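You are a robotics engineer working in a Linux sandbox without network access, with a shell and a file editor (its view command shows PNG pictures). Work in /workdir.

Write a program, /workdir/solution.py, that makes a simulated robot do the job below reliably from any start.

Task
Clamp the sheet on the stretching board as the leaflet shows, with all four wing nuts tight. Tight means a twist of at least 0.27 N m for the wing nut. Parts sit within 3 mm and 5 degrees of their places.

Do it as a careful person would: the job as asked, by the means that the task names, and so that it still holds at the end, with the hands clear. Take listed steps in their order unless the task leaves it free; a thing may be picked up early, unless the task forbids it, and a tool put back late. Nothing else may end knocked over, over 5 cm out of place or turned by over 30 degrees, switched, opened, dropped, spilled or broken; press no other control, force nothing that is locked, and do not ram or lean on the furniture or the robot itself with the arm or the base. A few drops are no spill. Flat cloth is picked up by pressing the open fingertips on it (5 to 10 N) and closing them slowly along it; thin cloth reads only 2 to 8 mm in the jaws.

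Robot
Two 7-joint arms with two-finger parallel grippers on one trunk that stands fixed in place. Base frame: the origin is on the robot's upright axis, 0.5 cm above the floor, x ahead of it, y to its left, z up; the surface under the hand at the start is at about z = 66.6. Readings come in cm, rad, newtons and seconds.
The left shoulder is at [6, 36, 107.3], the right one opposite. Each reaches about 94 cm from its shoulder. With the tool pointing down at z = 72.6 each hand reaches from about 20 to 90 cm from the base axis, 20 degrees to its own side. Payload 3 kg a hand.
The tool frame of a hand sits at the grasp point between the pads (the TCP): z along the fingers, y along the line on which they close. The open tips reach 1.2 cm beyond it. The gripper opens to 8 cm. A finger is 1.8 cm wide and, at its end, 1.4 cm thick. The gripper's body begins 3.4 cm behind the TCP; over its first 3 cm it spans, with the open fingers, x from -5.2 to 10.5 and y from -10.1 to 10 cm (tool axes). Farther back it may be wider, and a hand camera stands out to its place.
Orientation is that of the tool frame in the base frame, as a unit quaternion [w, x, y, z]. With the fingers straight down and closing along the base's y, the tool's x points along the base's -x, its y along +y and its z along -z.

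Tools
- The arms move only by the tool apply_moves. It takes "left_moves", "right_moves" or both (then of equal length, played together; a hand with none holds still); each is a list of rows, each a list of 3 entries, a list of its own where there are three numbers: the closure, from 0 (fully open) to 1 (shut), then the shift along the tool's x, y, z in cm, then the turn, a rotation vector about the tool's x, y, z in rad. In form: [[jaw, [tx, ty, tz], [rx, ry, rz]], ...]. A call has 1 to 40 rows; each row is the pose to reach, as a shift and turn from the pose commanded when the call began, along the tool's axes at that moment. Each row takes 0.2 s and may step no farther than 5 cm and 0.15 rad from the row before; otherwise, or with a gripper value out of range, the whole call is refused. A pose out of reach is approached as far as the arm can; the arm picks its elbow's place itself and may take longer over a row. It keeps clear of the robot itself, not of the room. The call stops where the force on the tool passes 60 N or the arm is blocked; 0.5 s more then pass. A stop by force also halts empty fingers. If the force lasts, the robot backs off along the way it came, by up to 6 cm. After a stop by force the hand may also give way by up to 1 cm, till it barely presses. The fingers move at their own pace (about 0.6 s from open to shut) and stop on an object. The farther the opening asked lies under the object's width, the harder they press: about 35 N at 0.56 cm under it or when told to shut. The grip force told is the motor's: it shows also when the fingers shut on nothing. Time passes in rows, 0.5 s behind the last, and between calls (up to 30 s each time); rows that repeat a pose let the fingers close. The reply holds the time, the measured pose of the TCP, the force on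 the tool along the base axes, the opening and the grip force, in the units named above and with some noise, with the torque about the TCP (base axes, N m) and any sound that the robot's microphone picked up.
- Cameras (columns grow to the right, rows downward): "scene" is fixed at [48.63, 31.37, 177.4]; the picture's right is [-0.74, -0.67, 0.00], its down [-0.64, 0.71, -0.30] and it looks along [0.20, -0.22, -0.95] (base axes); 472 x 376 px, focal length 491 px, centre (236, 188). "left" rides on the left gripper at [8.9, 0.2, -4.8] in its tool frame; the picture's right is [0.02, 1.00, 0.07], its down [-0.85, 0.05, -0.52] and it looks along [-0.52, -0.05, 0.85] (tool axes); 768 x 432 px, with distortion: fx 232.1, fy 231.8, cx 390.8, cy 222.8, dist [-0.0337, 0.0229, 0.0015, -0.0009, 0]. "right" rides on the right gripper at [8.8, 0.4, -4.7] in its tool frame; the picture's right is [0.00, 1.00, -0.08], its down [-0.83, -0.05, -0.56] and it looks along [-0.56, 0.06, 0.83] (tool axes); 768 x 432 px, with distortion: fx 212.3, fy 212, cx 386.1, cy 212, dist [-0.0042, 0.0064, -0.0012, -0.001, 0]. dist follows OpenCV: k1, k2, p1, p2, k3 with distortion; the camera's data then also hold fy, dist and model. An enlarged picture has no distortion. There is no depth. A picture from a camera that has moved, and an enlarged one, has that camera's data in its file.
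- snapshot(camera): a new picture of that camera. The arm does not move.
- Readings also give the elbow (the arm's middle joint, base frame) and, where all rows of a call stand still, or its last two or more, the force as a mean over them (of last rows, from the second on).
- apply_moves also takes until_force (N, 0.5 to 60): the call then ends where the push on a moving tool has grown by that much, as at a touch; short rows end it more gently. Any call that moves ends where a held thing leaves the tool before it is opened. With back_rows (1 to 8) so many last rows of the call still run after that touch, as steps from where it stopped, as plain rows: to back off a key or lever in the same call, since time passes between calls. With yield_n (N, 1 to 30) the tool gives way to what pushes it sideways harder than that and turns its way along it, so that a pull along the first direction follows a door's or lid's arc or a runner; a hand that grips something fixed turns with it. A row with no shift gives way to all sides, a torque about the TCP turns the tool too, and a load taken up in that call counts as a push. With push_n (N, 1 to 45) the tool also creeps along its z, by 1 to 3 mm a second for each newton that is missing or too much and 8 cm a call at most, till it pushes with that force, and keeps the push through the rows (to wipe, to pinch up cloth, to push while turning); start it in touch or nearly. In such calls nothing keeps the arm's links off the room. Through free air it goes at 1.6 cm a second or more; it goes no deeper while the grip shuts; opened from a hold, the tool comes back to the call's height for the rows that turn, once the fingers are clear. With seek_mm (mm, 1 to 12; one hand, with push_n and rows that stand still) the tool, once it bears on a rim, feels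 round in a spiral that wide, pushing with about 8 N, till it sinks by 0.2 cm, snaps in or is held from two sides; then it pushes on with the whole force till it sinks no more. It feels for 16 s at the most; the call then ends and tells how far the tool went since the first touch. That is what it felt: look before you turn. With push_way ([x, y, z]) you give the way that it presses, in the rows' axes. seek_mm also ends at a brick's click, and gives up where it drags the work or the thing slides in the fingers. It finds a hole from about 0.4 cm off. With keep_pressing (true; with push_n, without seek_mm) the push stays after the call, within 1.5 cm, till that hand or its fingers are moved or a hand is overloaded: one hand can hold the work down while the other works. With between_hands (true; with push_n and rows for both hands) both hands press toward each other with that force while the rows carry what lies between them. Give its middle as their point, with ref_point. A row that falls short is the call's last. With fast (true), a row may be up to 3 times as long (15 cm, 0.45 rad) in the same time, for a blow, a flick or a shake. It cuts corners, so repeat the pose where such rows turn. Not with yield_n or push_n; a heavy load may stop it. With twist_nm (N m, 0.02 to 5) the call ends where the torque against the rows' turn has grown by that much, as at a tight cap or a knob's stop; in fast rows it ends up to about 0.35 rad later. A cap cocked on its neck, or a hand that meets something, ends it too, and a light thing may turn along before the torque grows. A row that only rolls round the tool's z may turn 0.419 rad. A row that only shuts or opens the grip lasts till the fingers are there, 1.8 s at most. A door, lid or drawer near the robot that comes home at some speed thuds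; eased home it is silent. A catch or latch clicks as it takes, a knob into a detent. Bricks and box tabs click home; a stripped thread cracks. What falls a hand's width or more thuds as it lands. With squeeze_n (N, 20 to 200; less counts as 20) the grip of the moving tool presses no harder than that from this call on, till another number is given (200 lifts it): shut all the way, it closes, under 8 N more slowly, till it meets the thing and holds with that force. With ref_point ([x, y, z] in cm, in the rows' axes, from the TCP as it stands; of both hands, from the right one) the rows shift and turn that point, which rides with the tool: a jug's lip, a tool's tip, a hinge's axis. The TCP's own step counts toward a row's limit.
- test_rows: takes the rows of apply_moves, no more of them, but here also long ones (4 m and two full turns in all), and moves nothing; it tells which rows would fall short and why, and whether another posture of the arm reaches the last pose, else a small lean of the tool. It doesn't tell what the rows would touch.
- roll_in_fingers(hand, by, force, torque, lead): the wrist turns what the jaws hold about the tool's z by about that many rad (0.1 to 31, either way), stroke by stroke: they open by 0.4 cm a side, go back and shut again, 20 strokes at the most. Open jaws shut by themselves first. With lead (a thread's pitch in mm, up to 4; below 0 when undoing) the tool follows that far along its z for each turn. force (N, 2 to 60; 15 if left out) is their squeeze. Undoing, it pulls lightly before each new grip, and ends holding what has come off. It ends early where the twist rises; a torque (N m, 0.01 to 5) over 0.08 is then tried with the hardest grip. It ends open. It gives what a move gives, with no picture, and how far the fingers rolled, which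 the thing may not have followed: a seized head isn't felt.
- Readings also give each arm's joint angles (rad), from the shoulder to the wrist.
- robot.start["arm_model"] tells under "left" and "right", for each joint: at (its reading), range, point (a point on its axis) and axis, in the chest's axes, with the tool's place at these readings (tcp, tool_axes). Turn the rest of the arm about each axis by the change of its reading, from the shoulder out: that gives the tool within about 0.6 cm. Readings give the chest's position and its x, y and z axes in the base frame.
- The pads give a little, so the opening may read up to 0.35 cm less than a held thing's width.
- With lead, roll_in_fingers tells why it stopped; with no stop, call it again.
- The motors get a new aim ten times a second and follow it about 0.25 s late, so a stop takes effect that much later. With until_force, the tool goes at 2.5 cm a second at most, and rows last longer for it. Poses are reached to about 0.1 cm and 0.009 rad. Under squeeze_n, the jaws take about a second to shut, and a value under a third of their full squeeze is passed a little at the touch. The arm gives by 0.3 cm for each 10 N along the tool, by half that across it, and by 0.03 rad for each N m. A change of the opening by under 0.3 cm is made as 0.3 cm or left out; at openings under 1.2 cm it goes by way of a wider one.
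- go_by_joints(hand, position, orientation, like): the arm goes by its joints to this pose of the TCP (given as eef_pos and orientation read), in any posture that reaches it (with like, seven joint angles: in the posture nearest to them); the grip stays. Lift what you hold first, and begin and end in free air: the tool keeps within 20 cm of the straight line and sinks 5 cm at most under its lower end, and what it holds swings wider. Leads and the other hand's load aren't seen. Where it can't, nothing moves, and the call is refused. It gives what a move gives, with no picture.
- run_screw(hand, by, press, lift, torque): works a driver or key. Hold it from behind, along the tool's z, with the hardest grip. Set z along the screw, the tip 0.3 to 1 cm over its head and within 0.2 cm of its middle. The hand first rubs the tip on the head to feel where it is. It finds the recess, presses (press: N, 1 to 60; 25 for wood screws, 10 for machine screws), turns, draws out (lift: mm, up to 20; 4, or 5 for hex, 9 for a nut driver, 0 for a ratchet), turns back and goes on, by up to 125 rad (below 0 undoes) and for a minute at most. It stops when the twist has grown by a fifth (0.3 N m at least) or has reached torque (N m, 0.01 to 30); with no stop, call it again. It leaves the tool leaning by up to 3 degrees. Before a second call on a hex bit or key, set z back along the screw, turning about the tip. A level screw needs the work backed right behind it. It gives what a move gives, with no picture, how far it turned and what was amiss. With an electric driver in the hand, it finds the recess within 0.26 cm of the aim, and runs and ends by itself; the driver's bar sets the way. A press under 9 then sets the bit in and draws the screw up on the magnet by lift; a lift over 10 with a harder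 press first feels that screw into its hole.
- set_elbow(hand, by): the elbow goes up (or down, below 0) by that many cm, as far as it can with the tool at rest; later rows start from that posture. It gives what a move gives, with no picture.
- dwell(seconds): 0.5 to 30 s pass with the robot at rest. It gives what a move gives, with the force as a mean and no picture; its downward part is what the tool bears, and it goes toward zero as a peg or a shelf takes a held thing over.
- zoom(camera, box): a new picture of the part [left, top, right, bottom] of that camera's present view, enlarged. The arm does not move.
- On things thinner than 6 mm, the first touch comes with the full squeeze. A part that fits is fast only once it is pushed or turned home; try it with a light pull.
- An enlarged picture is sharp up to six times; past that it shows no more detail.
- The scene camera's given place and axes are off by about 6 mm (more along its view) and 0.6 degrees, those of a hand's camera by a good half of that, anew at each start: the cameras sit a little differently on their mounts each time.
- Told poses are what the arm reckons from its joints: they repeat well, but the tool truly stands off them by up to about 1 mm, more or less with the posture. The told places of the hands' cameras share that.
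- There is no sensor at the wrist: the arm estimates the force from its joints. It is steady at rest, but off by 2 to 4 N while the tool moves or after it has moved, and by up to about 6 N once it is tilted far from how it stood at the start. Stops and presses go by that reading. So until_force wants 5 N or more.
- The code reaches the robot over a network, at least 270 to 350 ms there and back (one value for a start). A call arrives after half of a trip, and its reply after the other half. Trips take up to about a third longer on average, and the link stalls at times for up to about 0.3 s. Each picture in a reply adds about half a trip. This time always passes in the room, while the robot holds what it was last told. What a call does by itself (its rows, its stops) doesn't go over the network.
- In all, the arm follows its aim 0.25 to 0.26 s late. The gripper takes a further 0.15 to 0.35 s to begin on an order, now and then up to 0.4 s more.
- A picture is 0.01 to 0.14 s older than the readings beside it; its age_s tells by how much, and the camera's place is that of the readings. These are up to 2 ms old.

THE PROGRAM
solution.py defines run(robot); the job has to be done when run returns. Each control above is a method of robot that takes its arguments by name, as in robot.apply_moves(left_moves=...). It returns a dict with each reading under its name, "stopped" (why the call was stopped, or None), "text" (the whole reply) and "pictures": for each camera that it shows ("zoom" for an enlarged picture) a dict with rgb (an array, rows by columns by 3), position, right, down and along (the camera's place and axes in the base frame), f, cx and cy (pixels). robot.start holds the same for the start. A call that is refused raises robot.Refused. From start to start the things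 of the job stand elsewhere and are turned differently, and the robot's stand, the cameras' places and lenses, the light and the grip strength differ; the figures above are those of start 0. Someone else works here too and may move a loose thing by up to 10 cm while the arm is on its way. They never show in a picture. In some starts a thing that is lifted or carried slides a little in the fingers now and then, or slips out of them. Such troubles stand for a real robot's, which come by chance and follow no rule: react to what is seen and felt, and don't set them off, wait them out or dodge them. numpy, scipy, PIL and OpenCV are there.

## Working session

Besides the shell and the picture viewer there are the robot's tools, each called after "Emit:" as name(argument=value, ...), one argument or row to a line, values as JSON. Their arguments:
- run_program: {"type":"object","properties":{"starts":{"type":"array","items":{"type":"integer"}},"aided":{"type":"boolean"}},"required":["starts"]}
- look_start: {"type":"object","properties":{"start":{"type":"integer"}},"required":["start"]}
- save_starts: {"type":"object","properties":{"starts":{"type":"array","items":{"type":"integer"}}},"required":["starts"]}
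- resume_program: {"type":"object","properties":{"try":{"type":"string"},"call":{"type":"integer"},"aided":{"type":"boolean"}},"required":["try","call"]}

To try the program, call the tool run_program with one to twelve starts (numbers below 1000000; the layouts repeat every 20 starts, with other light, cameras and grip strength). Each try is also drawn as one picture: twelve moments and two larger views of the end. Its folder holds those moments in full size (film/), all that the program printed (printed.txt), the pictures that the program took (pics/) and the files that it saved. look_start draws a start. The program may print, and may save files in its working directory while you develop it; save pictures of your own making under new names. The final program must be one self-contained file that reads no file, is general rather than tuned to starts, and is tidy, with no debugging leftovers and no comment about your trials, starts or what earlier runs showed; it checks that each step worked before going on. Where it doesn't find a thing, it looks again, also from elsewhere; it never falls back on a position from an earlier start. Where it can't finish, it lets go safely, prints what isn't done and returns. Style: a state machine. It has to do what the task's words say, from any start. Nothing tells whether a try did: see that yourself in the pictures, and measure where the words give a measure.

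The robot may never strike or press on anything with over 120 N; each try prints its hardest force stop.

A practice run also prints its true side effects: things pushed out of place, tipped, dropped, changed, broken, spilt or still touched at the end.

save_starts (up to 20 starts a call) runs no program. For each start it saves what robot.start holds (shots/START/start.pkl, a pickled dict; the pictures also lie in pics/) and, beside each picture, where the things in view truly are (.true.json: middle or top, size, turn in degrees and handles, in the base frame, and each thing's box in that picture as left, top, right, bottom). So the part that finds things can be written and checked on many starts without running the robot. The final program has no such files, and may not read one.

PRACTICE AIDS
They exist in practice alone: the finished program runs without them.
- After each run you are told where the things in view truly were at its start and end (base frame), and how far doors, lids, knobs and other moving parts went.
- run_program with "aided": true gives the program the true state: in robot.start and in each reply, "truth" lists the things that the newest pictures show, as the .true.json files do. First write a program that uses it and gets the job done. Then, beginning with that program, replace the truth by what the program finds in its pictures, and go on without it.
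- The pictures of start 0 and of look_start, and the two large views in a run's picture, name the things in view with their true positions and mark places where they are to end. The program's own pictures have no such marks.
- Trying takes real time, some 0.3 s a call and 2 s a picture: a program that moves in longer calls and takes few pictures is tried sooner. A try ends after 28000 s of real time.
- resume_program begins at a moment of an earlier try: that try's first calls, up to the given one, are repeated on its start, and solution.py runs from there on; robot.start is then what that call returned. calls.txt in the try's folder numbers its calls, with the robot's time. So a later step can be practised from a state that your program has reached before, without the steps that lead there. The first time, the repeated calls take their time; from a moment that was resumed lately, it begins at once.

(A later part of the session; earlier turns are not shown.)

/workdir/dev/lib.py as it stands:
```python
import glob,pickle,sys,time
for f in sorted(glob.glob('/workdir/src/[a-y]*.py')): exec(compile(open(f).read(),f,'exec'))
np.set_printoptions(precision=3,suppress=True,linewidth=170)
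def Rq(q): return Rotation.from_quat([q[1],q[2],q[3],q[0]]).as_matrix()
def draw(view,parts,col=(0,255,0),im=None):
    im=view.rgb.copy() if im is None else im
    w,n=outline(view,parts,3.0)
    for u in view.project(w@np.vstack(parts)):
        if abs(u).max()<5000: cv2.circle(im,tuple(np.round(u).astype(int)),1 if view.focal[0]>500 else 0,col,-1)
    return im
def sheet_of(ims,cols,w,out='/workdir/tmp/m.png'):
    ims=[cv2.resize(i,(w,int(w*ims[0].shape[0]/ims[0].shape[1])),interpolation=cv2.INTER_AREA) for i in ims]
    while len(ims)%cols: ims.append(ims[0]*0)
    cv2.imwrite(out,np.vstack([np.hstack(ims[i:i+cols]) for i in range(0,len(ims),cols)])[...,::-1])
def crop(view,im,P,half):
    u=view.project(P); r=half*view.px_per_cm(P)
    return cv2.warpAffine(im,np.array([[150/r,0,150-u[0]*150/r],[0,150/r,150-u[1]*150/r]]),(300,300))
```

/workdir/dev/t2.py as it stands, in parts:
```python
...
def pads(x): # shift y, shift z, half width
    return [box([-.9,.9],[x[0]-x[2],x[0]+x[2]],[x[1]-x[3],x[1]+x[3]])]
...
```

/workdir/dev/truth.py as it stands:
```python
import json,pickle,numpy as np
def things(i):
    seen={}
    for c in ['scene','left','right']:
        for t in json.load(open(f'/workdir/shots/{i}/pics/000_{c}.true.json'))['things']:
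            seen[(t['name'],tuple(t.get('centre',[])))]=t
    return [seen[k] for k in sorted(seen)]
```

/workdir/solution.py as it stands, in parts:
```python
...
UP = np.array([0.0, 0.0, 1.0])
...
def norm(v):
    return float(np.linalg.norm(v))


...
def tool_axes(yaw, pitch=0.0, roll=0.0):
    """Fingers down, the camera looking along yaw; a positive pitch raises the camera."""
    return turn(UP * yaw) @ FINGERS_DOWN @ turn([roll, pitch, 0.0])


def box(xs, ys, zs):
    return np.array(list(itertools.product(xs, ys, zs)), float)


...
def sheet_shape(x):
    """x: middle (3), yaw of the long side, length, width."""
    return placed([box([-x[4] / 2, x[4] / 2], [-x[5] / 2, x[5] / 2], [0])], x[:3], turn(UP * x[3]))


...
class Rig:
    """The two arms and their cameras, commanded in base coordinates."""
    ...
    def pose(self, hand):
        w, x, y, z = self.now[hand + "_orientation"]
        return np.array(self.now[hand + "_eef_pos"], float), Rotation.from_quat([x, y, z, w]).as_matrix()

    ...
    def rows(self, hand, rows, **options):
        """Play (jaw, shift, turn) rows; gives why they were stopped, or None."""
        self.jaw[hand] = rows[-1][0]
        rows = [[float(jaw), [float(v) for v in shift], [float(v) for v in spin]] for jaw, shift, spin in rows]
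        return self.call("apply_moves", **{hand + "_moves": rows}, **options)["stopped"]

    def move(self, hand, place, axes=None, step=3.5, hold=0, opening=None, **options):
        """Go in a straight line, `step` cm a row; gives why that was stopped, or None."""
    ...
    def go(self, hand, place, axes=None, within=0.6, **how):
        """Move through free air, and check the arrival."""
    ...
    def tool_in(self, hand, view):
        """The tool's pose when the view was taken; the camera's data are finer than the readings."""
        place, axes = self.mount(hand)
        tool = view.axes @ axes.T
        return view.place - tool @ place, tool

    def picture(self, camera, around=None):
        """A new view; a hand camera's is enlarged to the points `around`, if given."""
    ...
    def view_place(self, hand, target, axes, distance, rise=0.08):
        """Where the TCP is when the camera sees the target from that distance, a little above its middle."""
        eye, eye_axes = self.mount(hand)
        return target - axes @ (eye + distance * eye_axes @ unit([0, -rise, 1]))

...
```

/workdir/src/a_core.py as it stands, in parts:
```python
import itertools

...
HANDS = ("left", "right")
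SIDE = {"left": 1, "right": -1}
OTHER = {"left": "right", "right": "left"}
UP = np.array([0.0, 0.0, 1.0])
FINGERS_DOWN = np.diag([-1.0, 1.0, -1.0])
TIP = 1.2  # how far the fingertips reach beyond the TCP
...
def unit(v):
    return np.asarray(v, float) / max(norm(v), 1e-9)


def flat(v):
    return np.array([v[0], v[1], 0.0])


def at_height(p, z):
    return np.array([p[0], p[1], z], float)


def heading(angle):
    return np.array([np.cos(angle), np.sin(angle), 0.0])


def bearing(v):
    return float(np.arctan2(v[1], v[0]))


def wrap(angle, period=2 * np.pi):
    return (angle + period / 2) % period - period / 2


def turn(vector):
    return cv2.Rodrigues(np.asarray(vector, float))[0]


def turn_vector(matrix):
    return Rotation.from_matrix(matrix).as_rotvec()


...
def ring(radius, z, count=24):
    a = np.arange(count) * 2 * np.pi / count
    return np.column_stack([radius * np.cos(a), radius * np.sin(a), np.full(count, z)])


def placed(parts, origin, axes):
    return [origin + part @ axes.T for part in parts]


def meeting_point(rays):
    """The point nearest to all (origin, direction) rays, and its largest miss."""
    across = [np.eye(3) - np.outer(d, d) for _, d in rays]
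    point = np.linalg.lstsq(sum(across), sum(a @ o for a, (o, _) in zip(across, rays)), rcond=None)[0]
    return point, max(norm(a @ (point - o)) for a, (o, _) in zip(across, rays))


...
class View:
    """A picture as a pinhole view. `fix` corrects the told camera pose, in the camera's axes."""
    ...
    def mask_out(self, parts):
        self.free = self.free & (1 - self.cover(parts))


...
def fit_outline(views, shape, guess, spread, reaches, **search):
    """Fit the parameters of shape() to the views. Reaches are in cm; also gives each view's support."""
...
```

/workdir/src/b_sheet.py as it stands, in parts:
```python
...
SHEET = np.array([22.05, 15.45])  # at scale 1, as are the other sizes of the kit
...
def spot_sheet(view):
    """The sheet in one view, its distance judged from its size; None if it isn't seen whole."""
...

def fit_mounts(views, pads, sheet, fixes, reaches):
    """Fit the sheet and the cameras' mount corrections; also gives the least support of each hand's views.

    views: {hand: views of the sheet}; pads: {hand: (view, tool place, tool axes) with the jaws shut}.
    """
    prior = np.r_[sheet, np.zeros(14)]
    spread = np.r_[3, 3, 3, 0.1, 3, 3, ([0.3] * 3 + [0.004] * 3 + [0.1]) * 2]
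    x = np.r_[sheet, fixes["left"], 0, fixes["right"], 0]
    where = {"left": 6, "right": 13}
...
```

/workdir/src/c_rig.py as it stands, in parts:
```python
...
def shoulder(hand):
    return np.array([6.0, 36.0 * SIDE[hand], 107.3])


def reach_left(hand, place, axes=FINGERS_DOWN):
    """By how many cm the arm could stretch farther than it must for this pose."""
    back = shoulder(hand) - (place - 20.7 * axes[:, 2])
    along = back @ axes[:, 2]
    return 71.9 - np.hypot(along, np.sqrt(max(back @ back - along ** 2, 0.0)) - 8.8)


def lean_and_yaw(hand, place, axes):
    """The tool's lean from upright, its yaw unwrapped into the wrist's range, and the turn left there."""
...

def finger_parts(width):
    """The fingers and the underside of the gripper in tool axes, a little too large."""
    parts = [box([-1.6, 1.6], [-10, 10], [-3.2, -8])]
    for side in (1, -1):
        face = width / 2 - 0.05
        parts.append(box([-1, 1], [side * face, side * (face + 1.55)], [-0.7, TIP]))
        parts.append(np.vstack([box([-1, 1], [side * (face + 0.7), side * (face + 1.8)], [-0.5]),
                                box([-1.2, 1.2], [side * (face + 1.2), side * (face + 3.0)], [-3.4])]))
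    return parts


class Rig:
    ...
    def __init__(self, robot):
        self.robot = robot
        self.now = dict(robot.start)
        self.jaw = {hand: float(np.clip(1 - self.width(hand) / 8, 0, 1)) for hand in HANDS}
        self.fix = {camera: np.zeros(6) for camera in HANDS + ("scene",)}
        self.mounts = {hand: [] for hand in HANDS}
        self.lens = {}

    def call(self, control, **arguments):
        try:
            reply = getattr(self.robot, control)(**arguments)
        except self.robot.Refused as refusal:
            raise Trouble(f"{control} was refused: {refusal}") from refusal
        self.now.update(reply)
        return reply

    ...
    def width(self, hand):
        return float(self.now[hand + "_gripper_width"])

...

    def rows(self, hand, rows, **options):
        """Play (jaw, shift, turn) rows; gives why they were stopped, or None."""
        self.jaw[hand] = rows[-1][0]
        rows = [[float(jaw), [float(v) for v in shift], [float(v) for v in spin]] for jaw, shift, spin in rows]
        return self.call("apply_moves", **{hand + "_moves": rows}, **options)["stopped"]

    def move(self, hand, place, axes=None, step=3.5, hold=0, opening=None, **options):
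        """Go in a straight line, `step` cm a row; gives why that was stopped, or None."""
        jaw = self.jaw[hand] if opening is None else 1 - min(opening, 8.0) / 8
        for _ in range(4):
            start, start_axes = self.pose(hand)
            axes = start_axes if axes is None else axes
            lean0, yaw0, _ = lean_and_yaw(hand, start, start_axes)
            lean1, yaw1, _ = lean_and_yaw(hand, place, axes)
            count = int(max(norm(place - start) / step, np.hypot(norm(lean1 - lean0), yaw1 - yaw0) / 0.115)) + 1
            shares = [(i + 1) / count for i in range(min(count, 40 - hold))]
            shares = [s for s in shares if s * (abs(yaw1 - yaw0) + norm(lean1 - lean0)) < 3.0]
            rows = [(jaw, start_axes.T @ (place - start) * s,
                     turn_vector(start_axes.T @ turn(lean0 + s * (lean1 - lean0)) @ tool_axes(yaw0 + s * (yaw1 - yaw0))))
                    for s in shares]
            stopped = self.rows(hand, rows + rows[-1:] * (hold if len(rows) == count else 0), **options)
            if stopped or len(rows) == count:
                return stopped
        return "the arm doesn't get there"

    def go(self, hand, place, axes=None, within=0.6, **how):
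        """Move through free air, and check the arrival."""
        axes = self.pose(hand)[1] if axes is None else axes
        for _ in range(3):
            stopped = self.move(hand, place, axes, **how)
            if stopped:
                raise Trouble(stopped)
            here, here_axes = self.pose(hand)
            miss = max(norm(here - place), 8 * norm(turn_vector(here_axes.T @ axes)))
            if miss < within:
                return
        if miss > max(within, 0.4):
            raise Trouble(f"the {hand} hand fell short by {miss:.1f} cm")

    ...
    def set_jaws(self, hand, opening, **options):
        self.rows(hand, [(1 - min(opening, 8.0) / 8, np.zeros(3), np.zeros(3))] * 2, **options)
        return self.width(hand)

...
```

View /workdir/tmp/m.png

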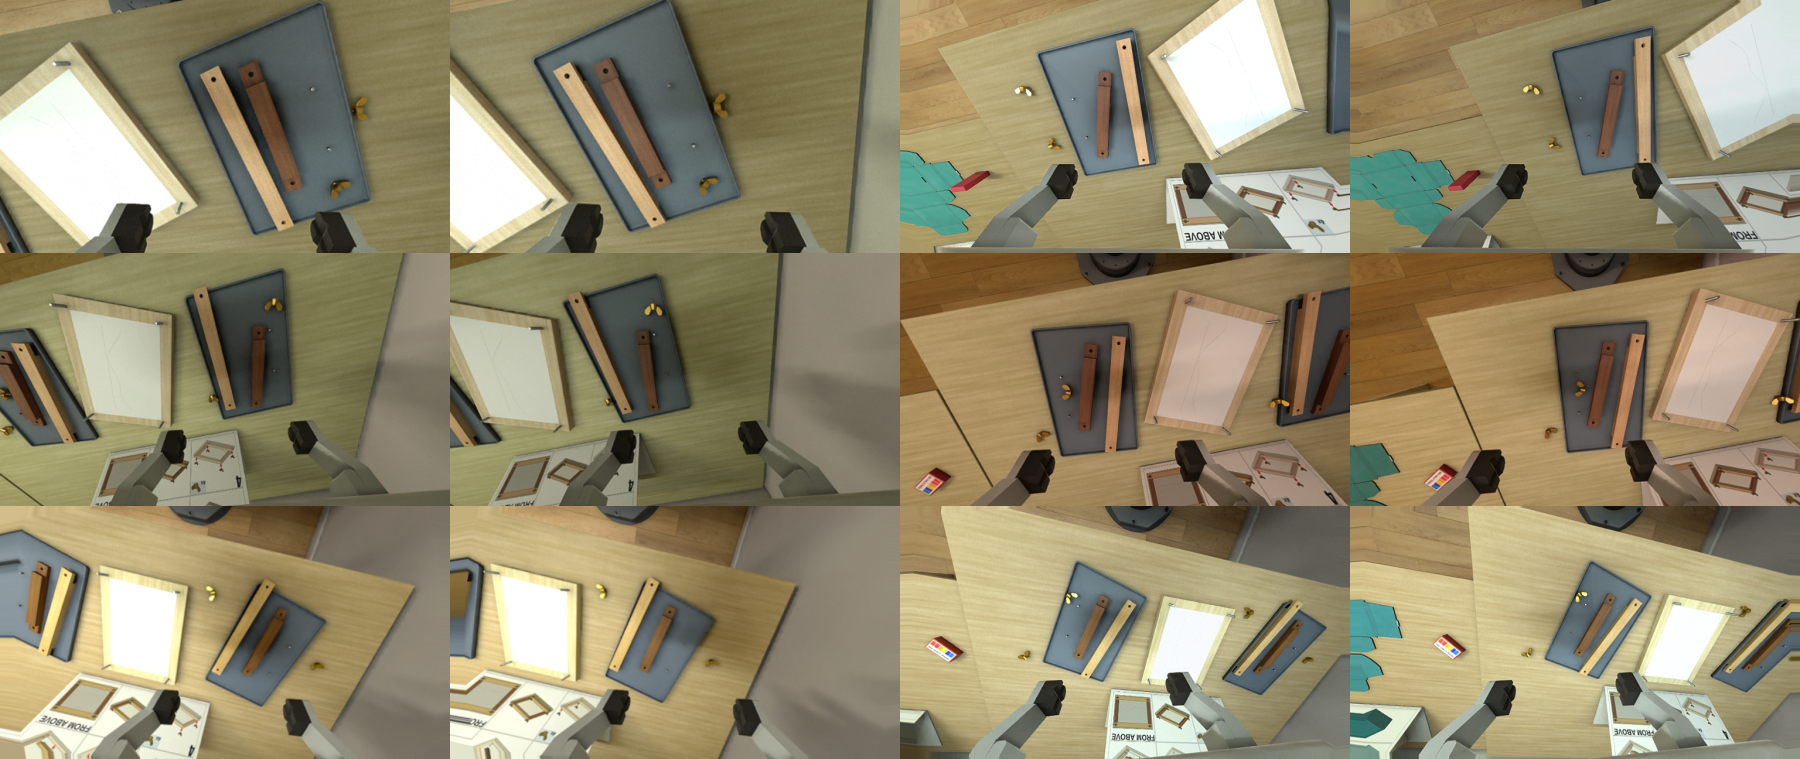

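```bash
cd /workdir && grep -E " (18[5-9])\.[0-9] s" runs/011_start7/calls.txt; cat > dev/exp2.py <<'EOF'

import pickle
np.set_printoptions(precision=3,suppress=True,linewidth=170)
def run(robot):
    robot.start.update(robot.dwell(seconds=.5))
    rig=Rig(robot); h='right'; rig.jaw[h]=1
    rig.fix[h]=np.array([-0.2210,0.0939,0.3732,-0.00213,-0.00092,0.00917]); rig.picture(h)
    S=np.array([40.83,-4.74,68.36]); C=np.array([50.69,5.92,66.145]); k=1.034; kz=.93
    def near(name,P): return min([t for t in rig.now['truth'] if t['name']==name],key=lambda t:norm(np.array(t['centre'])-P))
    def show(tag):
        r=rig.now; print(tag,r['clock'],r[h+'_eef_pos'],r[h+'_force'],r[h+'_gripper_width'],[l[:150] for l in rig.now['text'].split('\n') if not l.startswith(('left','right_','right joints','chest','clock'))])
    def look():
        rig.picture(h,S+box([-2,2],[-2,2],[-1,1.6])); t=near('wing nut',S); b=near('stretching board',S); print('   ',t['centre'],t['yaw'],t['tilt'],b['centre'][:2],b['yaw'])
    Z=np.zeros(3); R=tool_axes(2.8)
    for d in ((-.08,.03),(.2,0),(-.1,.25),(-.3,-.1)):
        top=S+UP*1.6+[*d,0]
        rig.go(h,top+UP*.3,R,step=.5,hold=2)
        rig.rows(h,[(1,Z,Z)]*4,push_n=8,seek_mm=4); show('seek%s'%(d,)); look()
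        rig.move(h,rig.pose(h)[0]+UP*1.0,step=.1,until_force=8); show('lift')
EOF
cat src/[a-c]*.py dev/exp2.py > solution.py
```

```text
115 185.5 s apply_moves
116 187.3 s apply_moves
117 187.6 s zoom
118 189.9 s apply_moves
```

Emit:
resume_program(
  try="runs/011_start7",
  call=115,
  aided=true,
)

```text
start 7: the program ran to its end; ended at 237 s after 18 calls; force stops 0; side effects: stretch nut11 is still touched; picture: runs/014_start7/film.png
truly, at the start (base frame, cm): stretching board middle [50.7, 5.9, 66.4], turned 83.0 degrees; short clamp bar middle [47.2, 31.6, 65.7], turned -177.0 degrees; long clamp bar middle [48.2, 25.7, 65.7], turned 4.0 degrees; short clamp bar middle [43.1, -27.8, 65.7], turned -167.0 degrees; long clamp bar middle [44.0, -21.8, 65.7], turned -173.0 degrees; wing nut middle [61.2, 31.1, 65.7], turned 81.0 degrees; wing nut middle [46.3, 37.4, 65.7], turned -169.0 degrees; wing nut middle [56.6, -28.1, 65.7], turned -26.0 degrees; wing nut middle [49.3, -38.9, 65.2], turned 26.0 degrees; clamp bar tray middle [49.3, 31.8, 65.1], turned -90.0 degrees; stretcher leaflet middle [78.0, 4.7, 76.1], turned -105.0 degrees; wing nut tray middle [44.2, -26.1, 65.1], turned -83.0 degrees
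truly, at the end (base frame, cm): stretching board middle [50.6, 5.8, 66.4], turned 83.0 degrees; short clamp bar middle [47.2, 31.6, 65.7], turned -177.0 degrees; long clamp bar middle [48.2, 25.7, 65.7], turned 4.0 degrees; short clamp bar middle [49.1, -5.9, 66.8], turned 173.0 degrees; long clamp bar middle [42.3, 6.9, 66.8], turned -97.0 degrees; wing nut middle [61.2, 31.1, 65.7], turned 81.0 degrees; wing nut middle [46.3, 37.4, 65.7], turned -169.0 degrees; wing nut middle [56.4, -28.0, 65.7], turned -26.0 degrees; wing nut middle [40.7, -4.8, 69.7], turned -110.0 degrees; wing nut tray middle [44.2, -26.1, 65.1], turned -83.0 degrees; clamp bar tray middle [49.3, 31.8, 65.1], turned -90.0 degrees; stretcher leaflet middle [78.0, 4.7, 76.1], turned -105.0 degrees
seek(-0.08, 0.03) 195.3 [40.73, -4.7, 69.5] [-1.2, 0.1, 2.0] 3.25 ['the right tool went since the first touch: [0.0, -0.02, 0.0]', 'stopped in row 4 (right hand): it sank and bears again, or is held from two sides; the commanded pose is now the measured one']
    [40.8, -4.7, 68.7] -109.0 0 [50.7, 5.9] 83.0
lift 198.9 [40.76, -4.74, 70.5] [0.2, -0.7, -0.4] 3.25 []
seek(0.2, 0) 208.9 [40.67, -4.68, 69.5] [-2.3, -2.1, 1.7] 3.25 ['the right tool went since the first touch: [-0.35, 0.03, -0.45]', 'stopped in row 4 (right hand): it sank and bears again, or is held from two sides; the commanded pose is now the measured one']
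    [40.8, -4.7, 68.7] -109.0 0 [50.6, 5.9] 83.0
lift 212.4 [40.68, -4.73, 70.48] [-1.3, -0.4, -0.3] 3.25 []
seek(-0.1, 0.25) 221.5 [40.63, -4.7, 69.47] [-1.3, 0.3, 4.4] 3.25 ['the right tool went since the first touch: [-0.04, -0.27, -0.44]', 'stopped in row 4 (right hand): it sank and bears again, or is held from two sides; the commanded pose is now the measured one']
    [40.7, -4.7, 68.7] -109.0 0 [50.6, 5.9] 83.0
lift 225.1 [40.68, -4.68, 70.48] [0.0, -0.9, -0.4] 3.25 []
seek(-0.3, -0.1) 233.7 [40.57, -4.78, 69.47] [-1.7, -1.6, 1.5] 3.25 ['the right tool went since the first touch: [0.06, 0.06, -0.44]', 'stopped in row 4 (right hand): it sank and bears again, or is held from two sides; the commanded pose is now the measured one']
    [40.7, -4.8, 68.7] -110.0 0 [50.6, 5.8] 83.0
lift 237.2 [40.6, -4.78, 70.47] [0.1, 0.1, -1.9] 3.25 []
```

```bash
cd /workdir && ls runs/010_start7/pics | grep zoom.png | tail -7; cat runs/010_start7/pics/$(ls runs/010_start7/pics | grep zoom.json | tail -3 | head -1); cat > tmp/a.py <<'EOF'
import sys,json; sys.path.insert(0,'dev')
from lib import *
fix=np.array([-0.2210,0.0939,0.3732,-0.00213,-0.00092,0.00917]); k=1.034; kz=.93
def load(f):
    p=json.load(open(f[:-3]+'json')); p['rgb']=cv2.imread(f)[...,::-1]; return View(p,fix)
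fs=sorted(glob.glob('runs/010_start7/pics/*zoom.png'))[-6:-2]+['runs/011_start7/pics/136_zoom.png']
vs=[load(f) for f in fs]
def brass(rgb): return np.log((rgb[...,1]+15)/(rgb[...,2]+15))
def st(a,b): return np.maximum((a[...,1]-a[...,2])-(b[...,1]-b[...,2])+ (b[...,2]-a[...,2]),0)/100
W0=np.array([[.55,.1],[.97,.28],[1.5,.85],[1.63,1.2],[1.58,1.55],[1.35,1.74],[1.08,1.7],[.9,1.5],[.45,.75]])
def shape(x):
    W=x[7:].reshape(-1,2); t=.15
    parts=[np.vstack([ring(.652,0),ring(x[4],x[5])])]+[np.array([[s*u,y,z] for u,z in W for y in (-x[6],x[6])]) for s in (1,-1)]
    return placed([p*[k,k,kz] for p in parts],x[:3],turn(UP*x[3]))
x=np.r_[50.53,6.3,66.145,np.radians(-159),.5,.85,.13,W0.ravel()]
x,s=fit_outline(vs,shape,x,[.2,.2,.05,.1]+[1e-4]*21,(.3,.2,.1),strength=st); print(x[:4],s)
x,s=fit_outline(vs,shape,x,[.1,.1,.02,.1]+[.05]*21,(.2,.1,.05,.03,.02),strength=st); print(x[:7],s); print(x[7:].reshape(-1,2))
sheet_of([draw(v,shape(x)) for v in vs],3,600)
EOF
python3 tmp/a.py
```

```text
095_zoom.png
116_zoom.png
118_zoom.png
120_zoom.png
123_zoom.png
125_zoom.png
128_zoom.png
{"position": [53.96, -2.17, 75.04], "right": [-0.9185, -0.3936, -0.0375], "down": [-0.3397, 0.737, 0.5844], "along": [-0.2023, 0.5496, -0.8106], "f": 870.4, "cx": 340.4, "cy": 58.5, "age_s": 0.043}[50.481  6.276 66.212 -2.764] [0.7684210526315789, 0.8888888888888888, 0.867816091954023, 0.7087912087912088, 0.7666666666666667]
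[50.48   6.276 66.115 -2.768  0.574  0.9    0.129] [0.9047619047619048, 0.8195488721804511, 0.8511904761904762, 0.8516483516483516, 0.8242677824267782]
[[0.489 0.235]
 [1.026 0.476]
 [1.526 0.976]
 [1.629 1.176]
 [1.571 1.578]
 [1.373 1.762]
 [1.009 1.767]
 [0.817 1.654]
 [0.406 0.771]]
```

View /workdir/tmp/m.png

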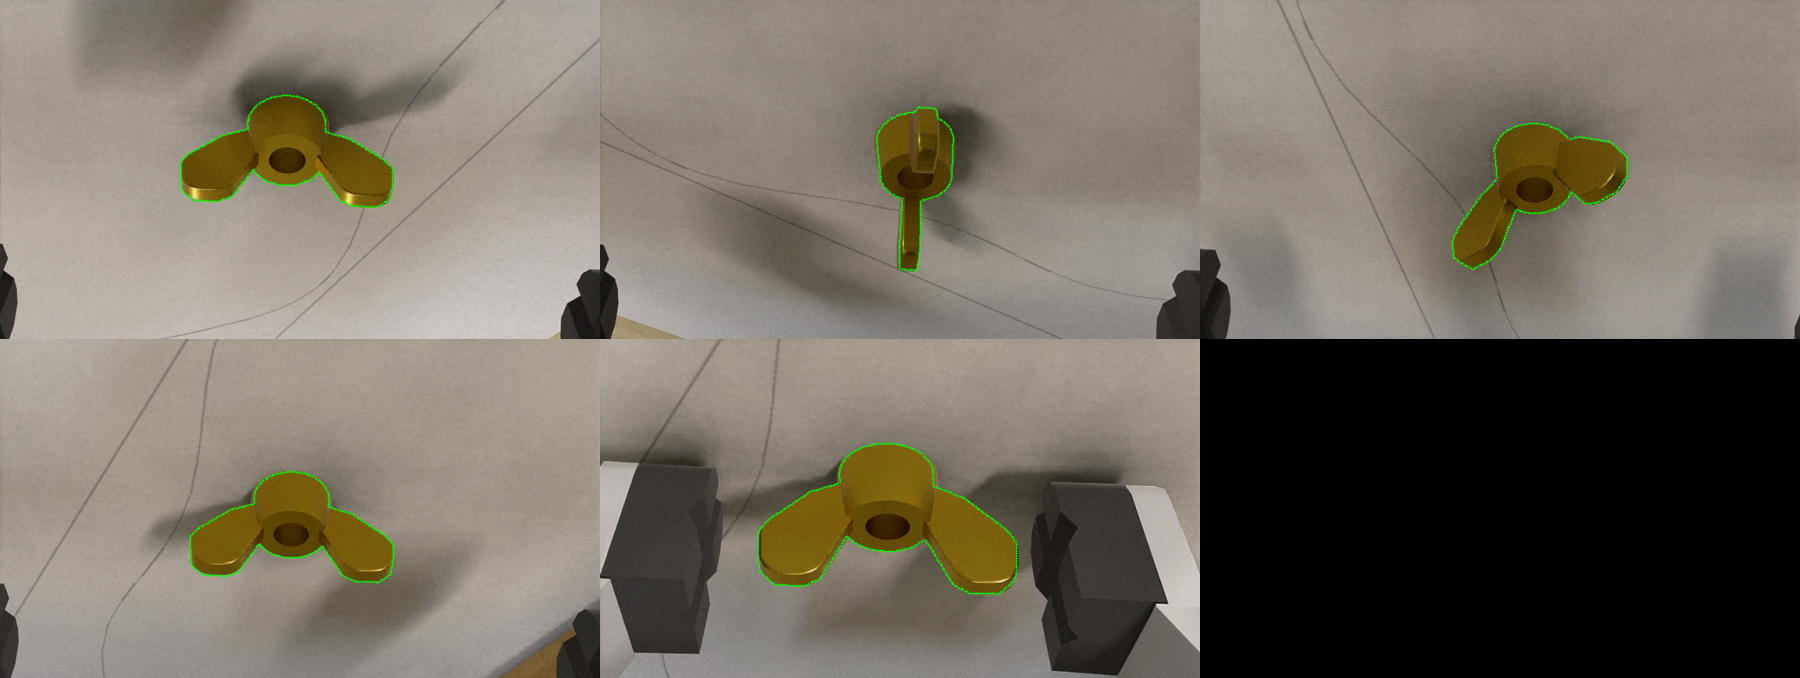

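```bash
cd /workdir && python3 - <<'EOF'
import re
s=open('src/c_rig.py').read()
a=s.index('    def move(self'); b=s.index('    def go(self')
s=s[:a]+'''    def follow(self, hand, poses, hold=0, opening=None, **options):
        """Go through (place, axes) poses, one a row; gives why that was stopped, or None."""
        jaw = self.jaw[hand] if opening is None else closure(opening)
        poses = poses + poses[-1:] * hold
        while poses:
            start, start_axes = self.pose(hand)
            rows = [(jaw, start_axes.T @ (place - start), turn_vector(start_axes.T @ axes)) for place, axes in poses[:40]]
            rows = list(itertools.takewhile(lambda row: norm(row[2]) < 3.0, rows))
            stopped = self.play({hand: rows}, **options)
            if stopped:
                return stopped
            poses = poses[len(rows):]
            if poses:
                poses = between(hand, self.pose(hand), poses[0]) + poses[1:]
        return None

    def move(self, hand, place, axes=None, step=3.5, **how):
        start = self.pose(hand)
        return self.follow(hand, between(hand, start, (place, start[1] if axes is None else axes), step), **how)

'''+s[b:]
a=s.index('    def rows(self'); b=s.index('    def follow(self')
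s=s[:a]+'''    def play(self, rows_by_hand, **options):
        """Play (jaw, shift, turn) rows; gives why they were stopped, or None."""
        for hand, rows in rows_by_hand.items():
            self.jaw[hand] = rows[-1][0]
            options[hand + "_moves"] = [[float(jaw), list(map(float, shift)), list(map(float, spin))]
                                        for jaw, shift, spin in rows]
        return self.call("apply_moves", **options)["stopped"]

'''+s[b:]
s=s.replace('''        self.rows(hand, [(1 - min(opening, 8.0) / 8, np.zeros(3), np.zeros(3))] * 2, **options)''','''        self.play({hand: [(closure(opening), STILL, STILL)] * 2}, **options)''')
s=s.replace('''float(np.clip(1 - self.width(hand) / 8, 0, 1))''','closure(self.width(hand))')
s=s.replace('''def finger_parts(width):''','''def between(hand, start, end, step=3.5):
    """The poses on a straight way, at most `step` cm apart, turning the way round that the wrist allows."""
    (lean0, yaw0, _), (lean1, yaw1, _) = lean_and_yaw(hand, *start), lean_and_yaw(hand, *end)
    count = int(max(norm(end[0] - start[0]) / step, np.hypot(norm(lean1 - lean0), yaw1 - yaw0) / 0.115)) + 1
    return [(start[0] + s * (end[0] - start[0]), turn(lean0 + s * (lean1 - lean0)) @ tool_axes(yaw0 + s * (yaw1 - yaw0)))
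            for s in np.arange(1, count + 1) / count]


def can_reach(hand, place, axes, spare=1.0):
    return (reach_left(hand, place, axes) > spare and lean_and_yaw(hand, place, axes)[2] > 0
            and norm(flat(place - 20.7 * axes[:, 2] - shoulder(hand))) > 24)


def within_reach(hand, place, axes):
    """The place, drawn toward the shoulder as far as the arm needs it."""
    for _ in range(6):
        place = place + unit(flat(shoulder(hand) - place)) * max(3.0 - reach_left(hand, place, axes), 0.0)
    return place


def closure(opening):
    return float(np.clip(1 - opening / 8, 0, 1))


def finger_parts(width):''')
open('src/c_rig.py','w').write(s)
s=open('src/a_core.py').read()
s=s.replace('''FINGERS_DOWN =''','''STILL = np.zeros(3)
FINGERS_DOWN =''',1)
open('src/a_core.py','w').write(s)
s=open('src/b_sheet.py').read()
s=s.replace('''def fit_mounts(''','''def locate_sheet(sightings):
    """The sheet from two (view, spotted sheet) sightings that agree on it; None if no two do."""
    best, least = None, 1.0
    for pair in itertools.combinations(sightings, 2):
        rays = [(view.place, unit(x[:3] - view.place)) for view, x in pair]
        middle, miss = meeting_point(rays)
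        near, far = [np.r_[middle, x[3], x[4:] * norm(middle - view.place) / norm(x[:3] - view.place)]
                     for view, x in sorted(pair, key=lambda seen: norm(middle - seen[0].place))]
        doubt = max(miss / 2.0, abs(np.log(near[4] / far[4])) / 0.12, abs(wrap(near[3] - far[3], np.pi)) / 0.15,
                    0.25 / max(norm(rays[0][1] - rays[1][1]), 1e-3))
        if doubt < least and 0.8 < near[4] / SHEET[0] < 1.45:
            best, least = near, doubt
    return best


def fit_mounts(''')
open('src/b_sheet.py','w').write(s)
EOF
cat > tmp/a.py <<'EOF'
import sys,json; sys.path.insert(0,'dev')
from lib import *
from truth import things
for i in range(20):
    s=pickle.load(open(f'shots/{i}/start.pkl','rb')); b=[t for t in things(i) if 'board' in t['name']][0]
    S=[];names=[]
    for c,p in s['pictures'].items():
        v=View(p)
        if c in HANDS: v.mask_out(placed(finger_parts(8),np.array(s[c+'_eef_pos']),Rq(s[c+'_orientation'])))
        x=spot_sheet(v)
        if x is not None: S.append((v,x)); names.append(c)
    x=locate_sheet(S); k=b['size'][0]/26.4
    print(i,names,None if x is None else np.r_[x[:3]-[*b['centre'][:2],b['foot_top_z'][0]+b['size'][2]*1.75/4.1],wrap(x[3]-np.radians(b['yaw']),np.pi),x[4:]-SHEET*k],s['left_eef_pos'],s['right_eef_pos'])
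EOF
python3 tmp/a.py
```

```text
0 ['scene', 'right', 'left'] [ 0.066  0.053  0.103 -0.013 -0.401 -0.028] [50.14, 16.72, 94.6] [63.96, -28.28, 96.18]
1 ['scene', 'right', 'left'] [ 0.374 -0.572 -0.836  0.003  0.466  0.253] [41.34, 52.9, 99.59] [48.31, 4.22, 99.11]
2 ['scene', 'right', 'left'] [ 0.302  0.18  -0.261 -0.     0.751  0.521] [42.8, 34.02, 110.41] [51.46, -3.91, 105.4]
3 ['scene', 'right', 'left'] [-0.135 -0.096  0.207  0.003 -0.515 -0.354] [47.32, 23.89, 95.96] [49.68, -21.4, 92.72]
4 ['right', 'left'] [-0.105  0.094 -0.021  0.002  0.036 -0.093] [55.6, 24.26, 104.57] [54.4, -22.37, 104.36]
5 ['scene', 'right', 'left'] [ 0.003  0.316  0.572 -0.009 -0.679 -0.497] [60.88, 28.21, 105.48] [58.04, -22.39, 107.19]
6 ['scene', 'right', 'left'] [ 0.21   0.281 -0.722  0.005  0.246  0.166] [64.48, 26.7, 101.02] [63.8, -27.68, 103.92]
7 ['scene', 'right', 'left'] [ 0.086  0.146  0.178 -0.003 -0.661 -1.571] [57.61, 21.0, 90.8] [55.04, -18.26, 98.52]
8 ['right', 'left'] [-0.017 -0.069 -0.535 -0.001  0.276  0.126] [51.78, 24.25, 113.06] [49.21, -21.21, 115.63]
9 ['scene', 'right', 'left'] [ 0.116 -0.219  0.153  0.001  0.325  0.223] [61.84, 20.34, 102.37] [55.77, -26.8, 100.82]
10 ['scene', 'right', 'left'] [ 0.568 -0.126 -0.349 -0.014  0.447  0.274] [57.68, 39.55, 101.72] [64.53, -12.96, 107.23]
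11 ['right', 'left'] [-0.226  0.35   0.032 -0.005 -0.054 -0.034] [50.84, 12.64, 113.5] [43.24, -27.82, 110.83]
12 ['scene', 'left'] [-0.388 -0.385  0.046 -0.007  0.162  0.101] [51.04, 26.25, 117.72] [66.36, -19.78, 110.87]
13 ['right', 'left'] [-0.286 -0.186  0.184 -0.002  0.852  0.612] [40.15, 42.86, 116.7] [48.24, 5.53, 123.99]
14 ['scene', 'right', 'left'] [-0.408  0.27   1.696  0.    -0.827 -0.683] [50.98, 22.03, 113.61] [55.65, -26.12, 116.52]
15 ['scene', 'right', 'left'] [ 0.526 -0.239 -0.772 -0.014  0.166  0.087] [53.24, 37.09, 100.04] [50.15, -12.66, 98.19]
16 ['scene'] None [52.8, 25.72, 93.22] [64.07, -18.35, 85.35]
17 ['right', 'left'] [-0.241  0.313  0.98  -0.002 -0.177 -0.152] [50.92, 22.25, 105.02] [52.34, -23.3, 98.13]
18 ['scene', 'right', 'left'] [ 0.165 -0.11   0.447 -0.003 -0.068  0.024] [62.7, 14.25, 112.52] [54.69, -34.58, 107.74]
19 ['scene', 'right'] [ 0.405 -0.422 -1.05  -0.009  0.028 -0.012] [35.7, 65.7, 91.24] [61.9, -25.88, 96.37]
```

```bash
cd /workdir && cat > src/d_site.py <<'EOF'


# ------------------------------------------------------------------ the kit, and what is known of the workplace

WING = [(0.49, 0.2), (1.02, 0.45), (1.52, 0.95), (1.63, 1.15), (1.57, 1.55), (1.37, 1.73), (1.02, 1.73), (0.83, 1.6),
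        (0.41, 0.74)]  # its profile: distance from the nut's axis, height over the nut's base
CORNERS = [(1, 1), (1, -1), (-1, -1), (-1, 1)]
SEATS = [("short", 0, 1), ("short", 2, 3), ("long", 1, 2), ("long", 3, 0)]  # a bar's kind and its two studs

Part = namedtuple("Part", "kind place axes")  # place: the middle of the underside; x along a bar or the wings
Block = namedtuple("Block", "middle axes half")


class Kit:
    """The shapes of the parts; sizes in plan and heights each have their own scale."""

    def __init__(self, wide, high):
        self.wide, self.high = wide, high
        self.scale = np.array([wide, wide, high])
        self.board = self.scale * [26.4, 19.91, 1.75]
        self.studs = self.scale * [11.43, 8.15, 2.33]
        self.tray = self.scale * [28.13, 18.18, 1.146]
        self.tray_floor = 0.516 * high
        self.size = {"short": self.scale * [18.71, 2.42, 1.4], "long": self.scale * [25.28, 2.42, 1.4],
                     "nut": self.scale * [3.26, 1.3, 1.74]}
        self.bar_width, self.bar_height = self.size["long"][1:]
        self.span = self.size["nut"][0]
        self.shapes = {"short": self._bar("short", 0.0), "long": self._bar("long", 0.5), "nut": self._nut()}

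    def _bar(self, kind, lap_from):
        length, width, height = self.size[kind]
        across = [-width / 2, width / 2]
        return [box([width - length / 2, length / 2 - width], across, [0, height]),
                box([-length / 2, length / 2], across, [lap_from * height, (lap_from + 0.5) * height])]

    def _nut(self):
        wings = [np.array([(side * out, y, z) for out, z in WING for y in (-0.125, 0.125)]) for side in (1, -1)]
        return [piece * self.scale for piece in [np.vstack([ring(0.652, 0, 16), ring(0.55, 0.87, 16)])] + wings]

    def shape(self, part):
        return placed(self.shapes[part.kind], part.place, part.axes)

    def middle(self, part):
        return part.place + part.axes[:, 2] * self.size[part.kind][2] / 2

    def block(self, part):
        return Block(self.middle(part), part.axes, self.size[part.kind] / 2)

    def stud(self, top):
        radius = 0.26 * self.wide
        return [top + np.vstack([ring(radius, -1.9), ring(radius, -0.11), ring(0.71 * radius, 0)])]


def slab(x, size, z):
    """The upright block of that size which stands at x = (x, y, yaw) on the level z."""
    return Block(at_height(x, z + size[2] / 2), turn(UP * x[2]), np.asarray(size) / 2)


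def corners(block):
    return block.middle + box(*[(-h, h) for h in block.half]) @ block.axes.T


def balls(points, radius):
    return np.column_stack([points, np.full(len(points), radius)])


def finger_balls(width):
    """Balls (x, y, z, radius) in tool axes that stand for the fingers when clearances are judged."""
    tip = box(np.linspace(-0.9, 0.9, 5), width / 2 + np.linspace(0, 1.4, 4), [TIP, 0.4])
    shank = [(x, width / 2 + y, z) for x in (-1, 0, 1) for y, z in ((1.6, -0.5), (2.0, -1.4), (2.5, -2.4))]
    finger = np.vstack([tip, shank])
    return balls(np.vstack([finger, finger * [1, -1, 1]]), 0.0)


BODY_BALLS = np.vstack([
    balls(box([-1.5, 0, 1.5], np.linspace(-9.9, 9.9, 15), [-3.6]), 0.5),  # the gripper's underside
    balls(box([-2.5, 2.5], [-10, 10], [-6]), 0.5),
    balls(box([-4.9], [-2, 0, 2], [-4.8, -7]), 0.5),  # the box on its back
    balls([(x, y, z) for x, z in ((10.3, -3.9), (11.8, -5.6), (8.8, -4.9)) for y in (-2, -0.7, 0.7, 2)], 0.5),  # camera
    balls(box([0], [0], [-14, -21, -28]), 6.0)])  # wrist


def clearance(blocks, shape, poses):
    """For each pose of the tool, the least distance between the balls of the shape and the blocks."""
    points = np.array([place + shape[:, :3] @ axes.T for place, axes in poses])
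    gaps = [((np.abs((points - b.middle) @ b.axes) - b.half).max(axis=2) - shape[:, 3]).min(axis=1) for b in blocks]
    return np.min(gaps + [np.full(len(poses), 20.0)], axis=0)


class Site:
    """Where everything was last seen."""

    def __init__(self, sheet):
        self.sheet = sheet
        self.kit = Kit(self.wide(), self.wide())
        self.trays = []  # (x, y, yaw)
        self.screens = {}  # the leaflet and any wall, as blocks
        self.loose = []  # parts that are still to be fitted
        self.seated = set()  # seats that hold their bar
        self.capped = {}  # the nut on each stud that has one

    def wide(self):
        return float(np.sum(self.sheet[4:]) / SHEET.sum())

    @property
    def middle(self):
        return self.sheet[:3]

    @property
    def table(self):
        return self.sheet[2] - self.kit.board[2]

    @property
    def ahead(self):
        """The yaw of that axis of the board which points away from the robot."""
        return wrap(self.sheet[3], np.pi / 2)

    def stud(self, index):
        return self.middle + turn(UP * self.sheet[3]) @ (self.kit.studs * [*CORNERS[index], 1])

    def bar_in(self, seat):
        a, b = self.stud(seat[1]), self.stud(seat[2])
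        return Part(seat[0], at_height((a + b) / 2, self.sheet[2]), turn(UP * bearing(b - a)))

    def floors(self):
        trays = [slab(x, [*self.kit.tray[:2], self.kit.tray_floor], self.table) for x in self.trays]
        return [slab(self.sheet[[0, 1, 3]], self.kit.board, self.table)] + trays

    def level(self, point):
        """The height of the table, tray or board at that point."""
        tops = [b.middle[2] + b.half[2] for b in self.floors() if np.all(np.abs(flat(point - b.middle) @ b.axes) < b.half)]
        return max(tops + [self.table])

    def blocks(self, without=None):
        kit = self.kit
        found = self.floors() + list(self.screens.values())
        found += [slab(at_height(self.stud(i), 0), [0.6, 0.6, kit.studs[2]], self.sheet[2]) for i in range(4)]
        for x, axis, side in itertools.product(self.trays, (0, 1), (1, -1)):
            tray = slab(x, kit.tray, self.table)
            half = np.where(np.arange(3) == axis, 0.25 * kit.wide, tray.half)
            found.append(Block(tray.middle + side * tray.axes @ (tray.half - half), tray.axes, half))
        parts = self.loose + [self.bar_in(seat) for seat in self.seated] + list(self.capped.values())
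        return found + [kit.block(part) for part in parts if part is not without]
EOF
sed -i 's/^import itertools$/import itertools\nfrom collections import namedtuple/' src/a_core.py
cat > dev/exp3.py <<'EOF'

import pickle
np.set_printoptions(precision=3,suppress=True,linewidth=170)
class Job:
    def __init__(self, robot):
        self.rig = Rig(robot); self.site=None; self.parked=set(); self.log=[]
    def park(self, hand):
        side = SIDE[hand]
        self.travel(hand, np.array([42, side * max(44, side * self.site.middle[1] + 38), self.site.table + 27]), FINGERS_DOWN, parking=True)
        self.parked.add(hand)
    def travel(self, hand, place, axes, parking=False, **how):
        if not parking and OTHER[hand] not in self.parked: self.park(OTHER[hand])
        self.parked.discard(hand)
        start = self.rig.pose(hand)
        z=max(start[0][2],place[2])
        way=[start,(at_height(start[0],z),start[1]),(at_height(place,z),axes),(place,axes)]
        poses=[p for a,b in zip(way,way[1:]) for p in between(hand,a,b)]
        st=self.rig.follow(hand,poses,**how); p,R=self.rig.pose(hand)
        if st or norm(p-place)>.5 or norm(turn_vector(R.T@axes))>.03: print('MISS',hand,place,p,turn_vector(R.T@axes),st)
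    def pic(self,tag,hand,around=None):
        v=self.rig.picture(hand,around); d=dict(v.__dict__); del d['smooth']
        for n in ('rgb','free'): d[n]=cv2.imencode('.png',d[n])[1]
        self.log.append((tag,hand,d,self.rig.now['truth'],self.rig.pose(hand))); return v
def run(robot):
    job=Job(robot); rig=job.rig
    try: work(job,rig)
    finally: pickle.dump((job.log,job.site.sheet,rig.fix),open('log.pkl','wb'))
def work(job,rig):
    T0={}
    def note():
        for t in rig.now['truth']: T0[t['name'],tuple(np.round(t.get('centre',[0])))]=t
    note(); S=[]
    def look(c):
        v=rig.picture(c); x=spot_sheet(v)
        if x is not None: S.append((v,x))
    for c in ('scene',)+HANDS: look(c)
    for hand in HANDS:
        if locate_sheet(S) is None:
            rig.go(hand,np.array([42,S[0][1][1]+SIDE[hand]*20,rig.pose(hand)[0][2]+5]),tool_axes(0,-.2),hold=2,opening=0); look(hand)
    site=job.site=Site(locate_sheet(S))
    views={h:[] for h in HANDS}; pads={}
    for h in HANDS[::-1]:
        row=heading(site.ahead+SIDE[h]*np.pi/2); fw=heading(site.ahead); R=tool_axes(site.ahead,-.26)
        for side,on in ((38,-8),(20,-8),(12,3)):
            job.travel(h,within_reach(h,at_height(site.middle+row*side+fw*on,site.table+27),R),R,hold=2,opening=0); job.pic('survey',h); note()
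        for yaw,a,r,D in ((0,-.2,0,22),(1,.14,0,25),(0,.26,0,28),(-1,.14,0,25),(0,.2,.35*SIDE[h],21)):
            R=tool_axes(site.ahead/2-.2*SIDE[h]+yaw,a,r); job.travel(h,within_reach(h,rig.view_place(h,site.middle,R,D),R),R,hold=2,opening=8); views[h].append(job.pic('cal',h,sheet_shape(site.sheet+[0,0,0,0,2,2])[0]))
        site.sheet,fx,sup=fit_mounts(views,pads,site.sheet,rig.fix,(1.5,1,.6,.3)); rig.fix.update(fx)
        R=tool_axes(-.3*SIDE[h],0.0); job.travel(h,within_reach(h,site.middle+UP*4.5+R[:,0]*7,R),R,opening=0,hold=3); p,R=rig.pose(h)
        v=job.pic('pads',h,p+box([-1,1],[-1.5,1.5],[-1,1.5])@R.T); v.free[:]=1; pads[h]=(v,*rig.tool_in(h,v))
        site.sheet,fx,sup=fit_mounts(views,pads,site.sheet,rig.fix,(.5,.25,.1)); print(h,site.sheet,np.round(sup[h],2)); rig.fix.update(fx)
    bd=[t for t in T0.values() if 'board' in t['name']][0]; print(bd['centre'][:2],bd['foot_top_z'][0]+bd['size'][2]*1.75/4.1,bd['size'][0]/26.4,site.wide())
    for h in HANDS:
        for t in list(T0.values()):
            if t['name'] not in ('wing nut','long clamp bar','short clamp bar'): continue
            c=np.array(t['centre'])
            if (c[1]-site.middle[1])*SIDE[h]<0: continue
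            if t['name']=='wing nut':
                R=tool_axes(bearing(c-shoulder(h)),-.1)
                for s in (-5,5):
                    job.travel(h,within_reach(h,rig.view_place(h,c,R,15,.2)+R[:,1]*(s-3*SIDE[h]*(abs(c[1]-site.middle[1])>38)),R),R,hold=2,opening=8); job.pic(('nut',tuple(c)),h,c+box([-3,3],[-3,3],[0]))
            else:
                by=wrap(np.radians(t['yaw']),np.pi); R=tool_axes(by)
                job.travel(h,within_reach(h,c-heading(by)*(t['size'][0]/2-8)+UP*6,R),R,hold=2,opening=8); job.pic(('bar',tuple(c)),h)
    print(rig.now['clock'],rig.now['left_elbow'],rig.now['right_elbow'])
EOF
cat src/[a-d]*.py dev/exp3.py > solution.py; python3 -c "import solution"
```

```text
(no output)
```

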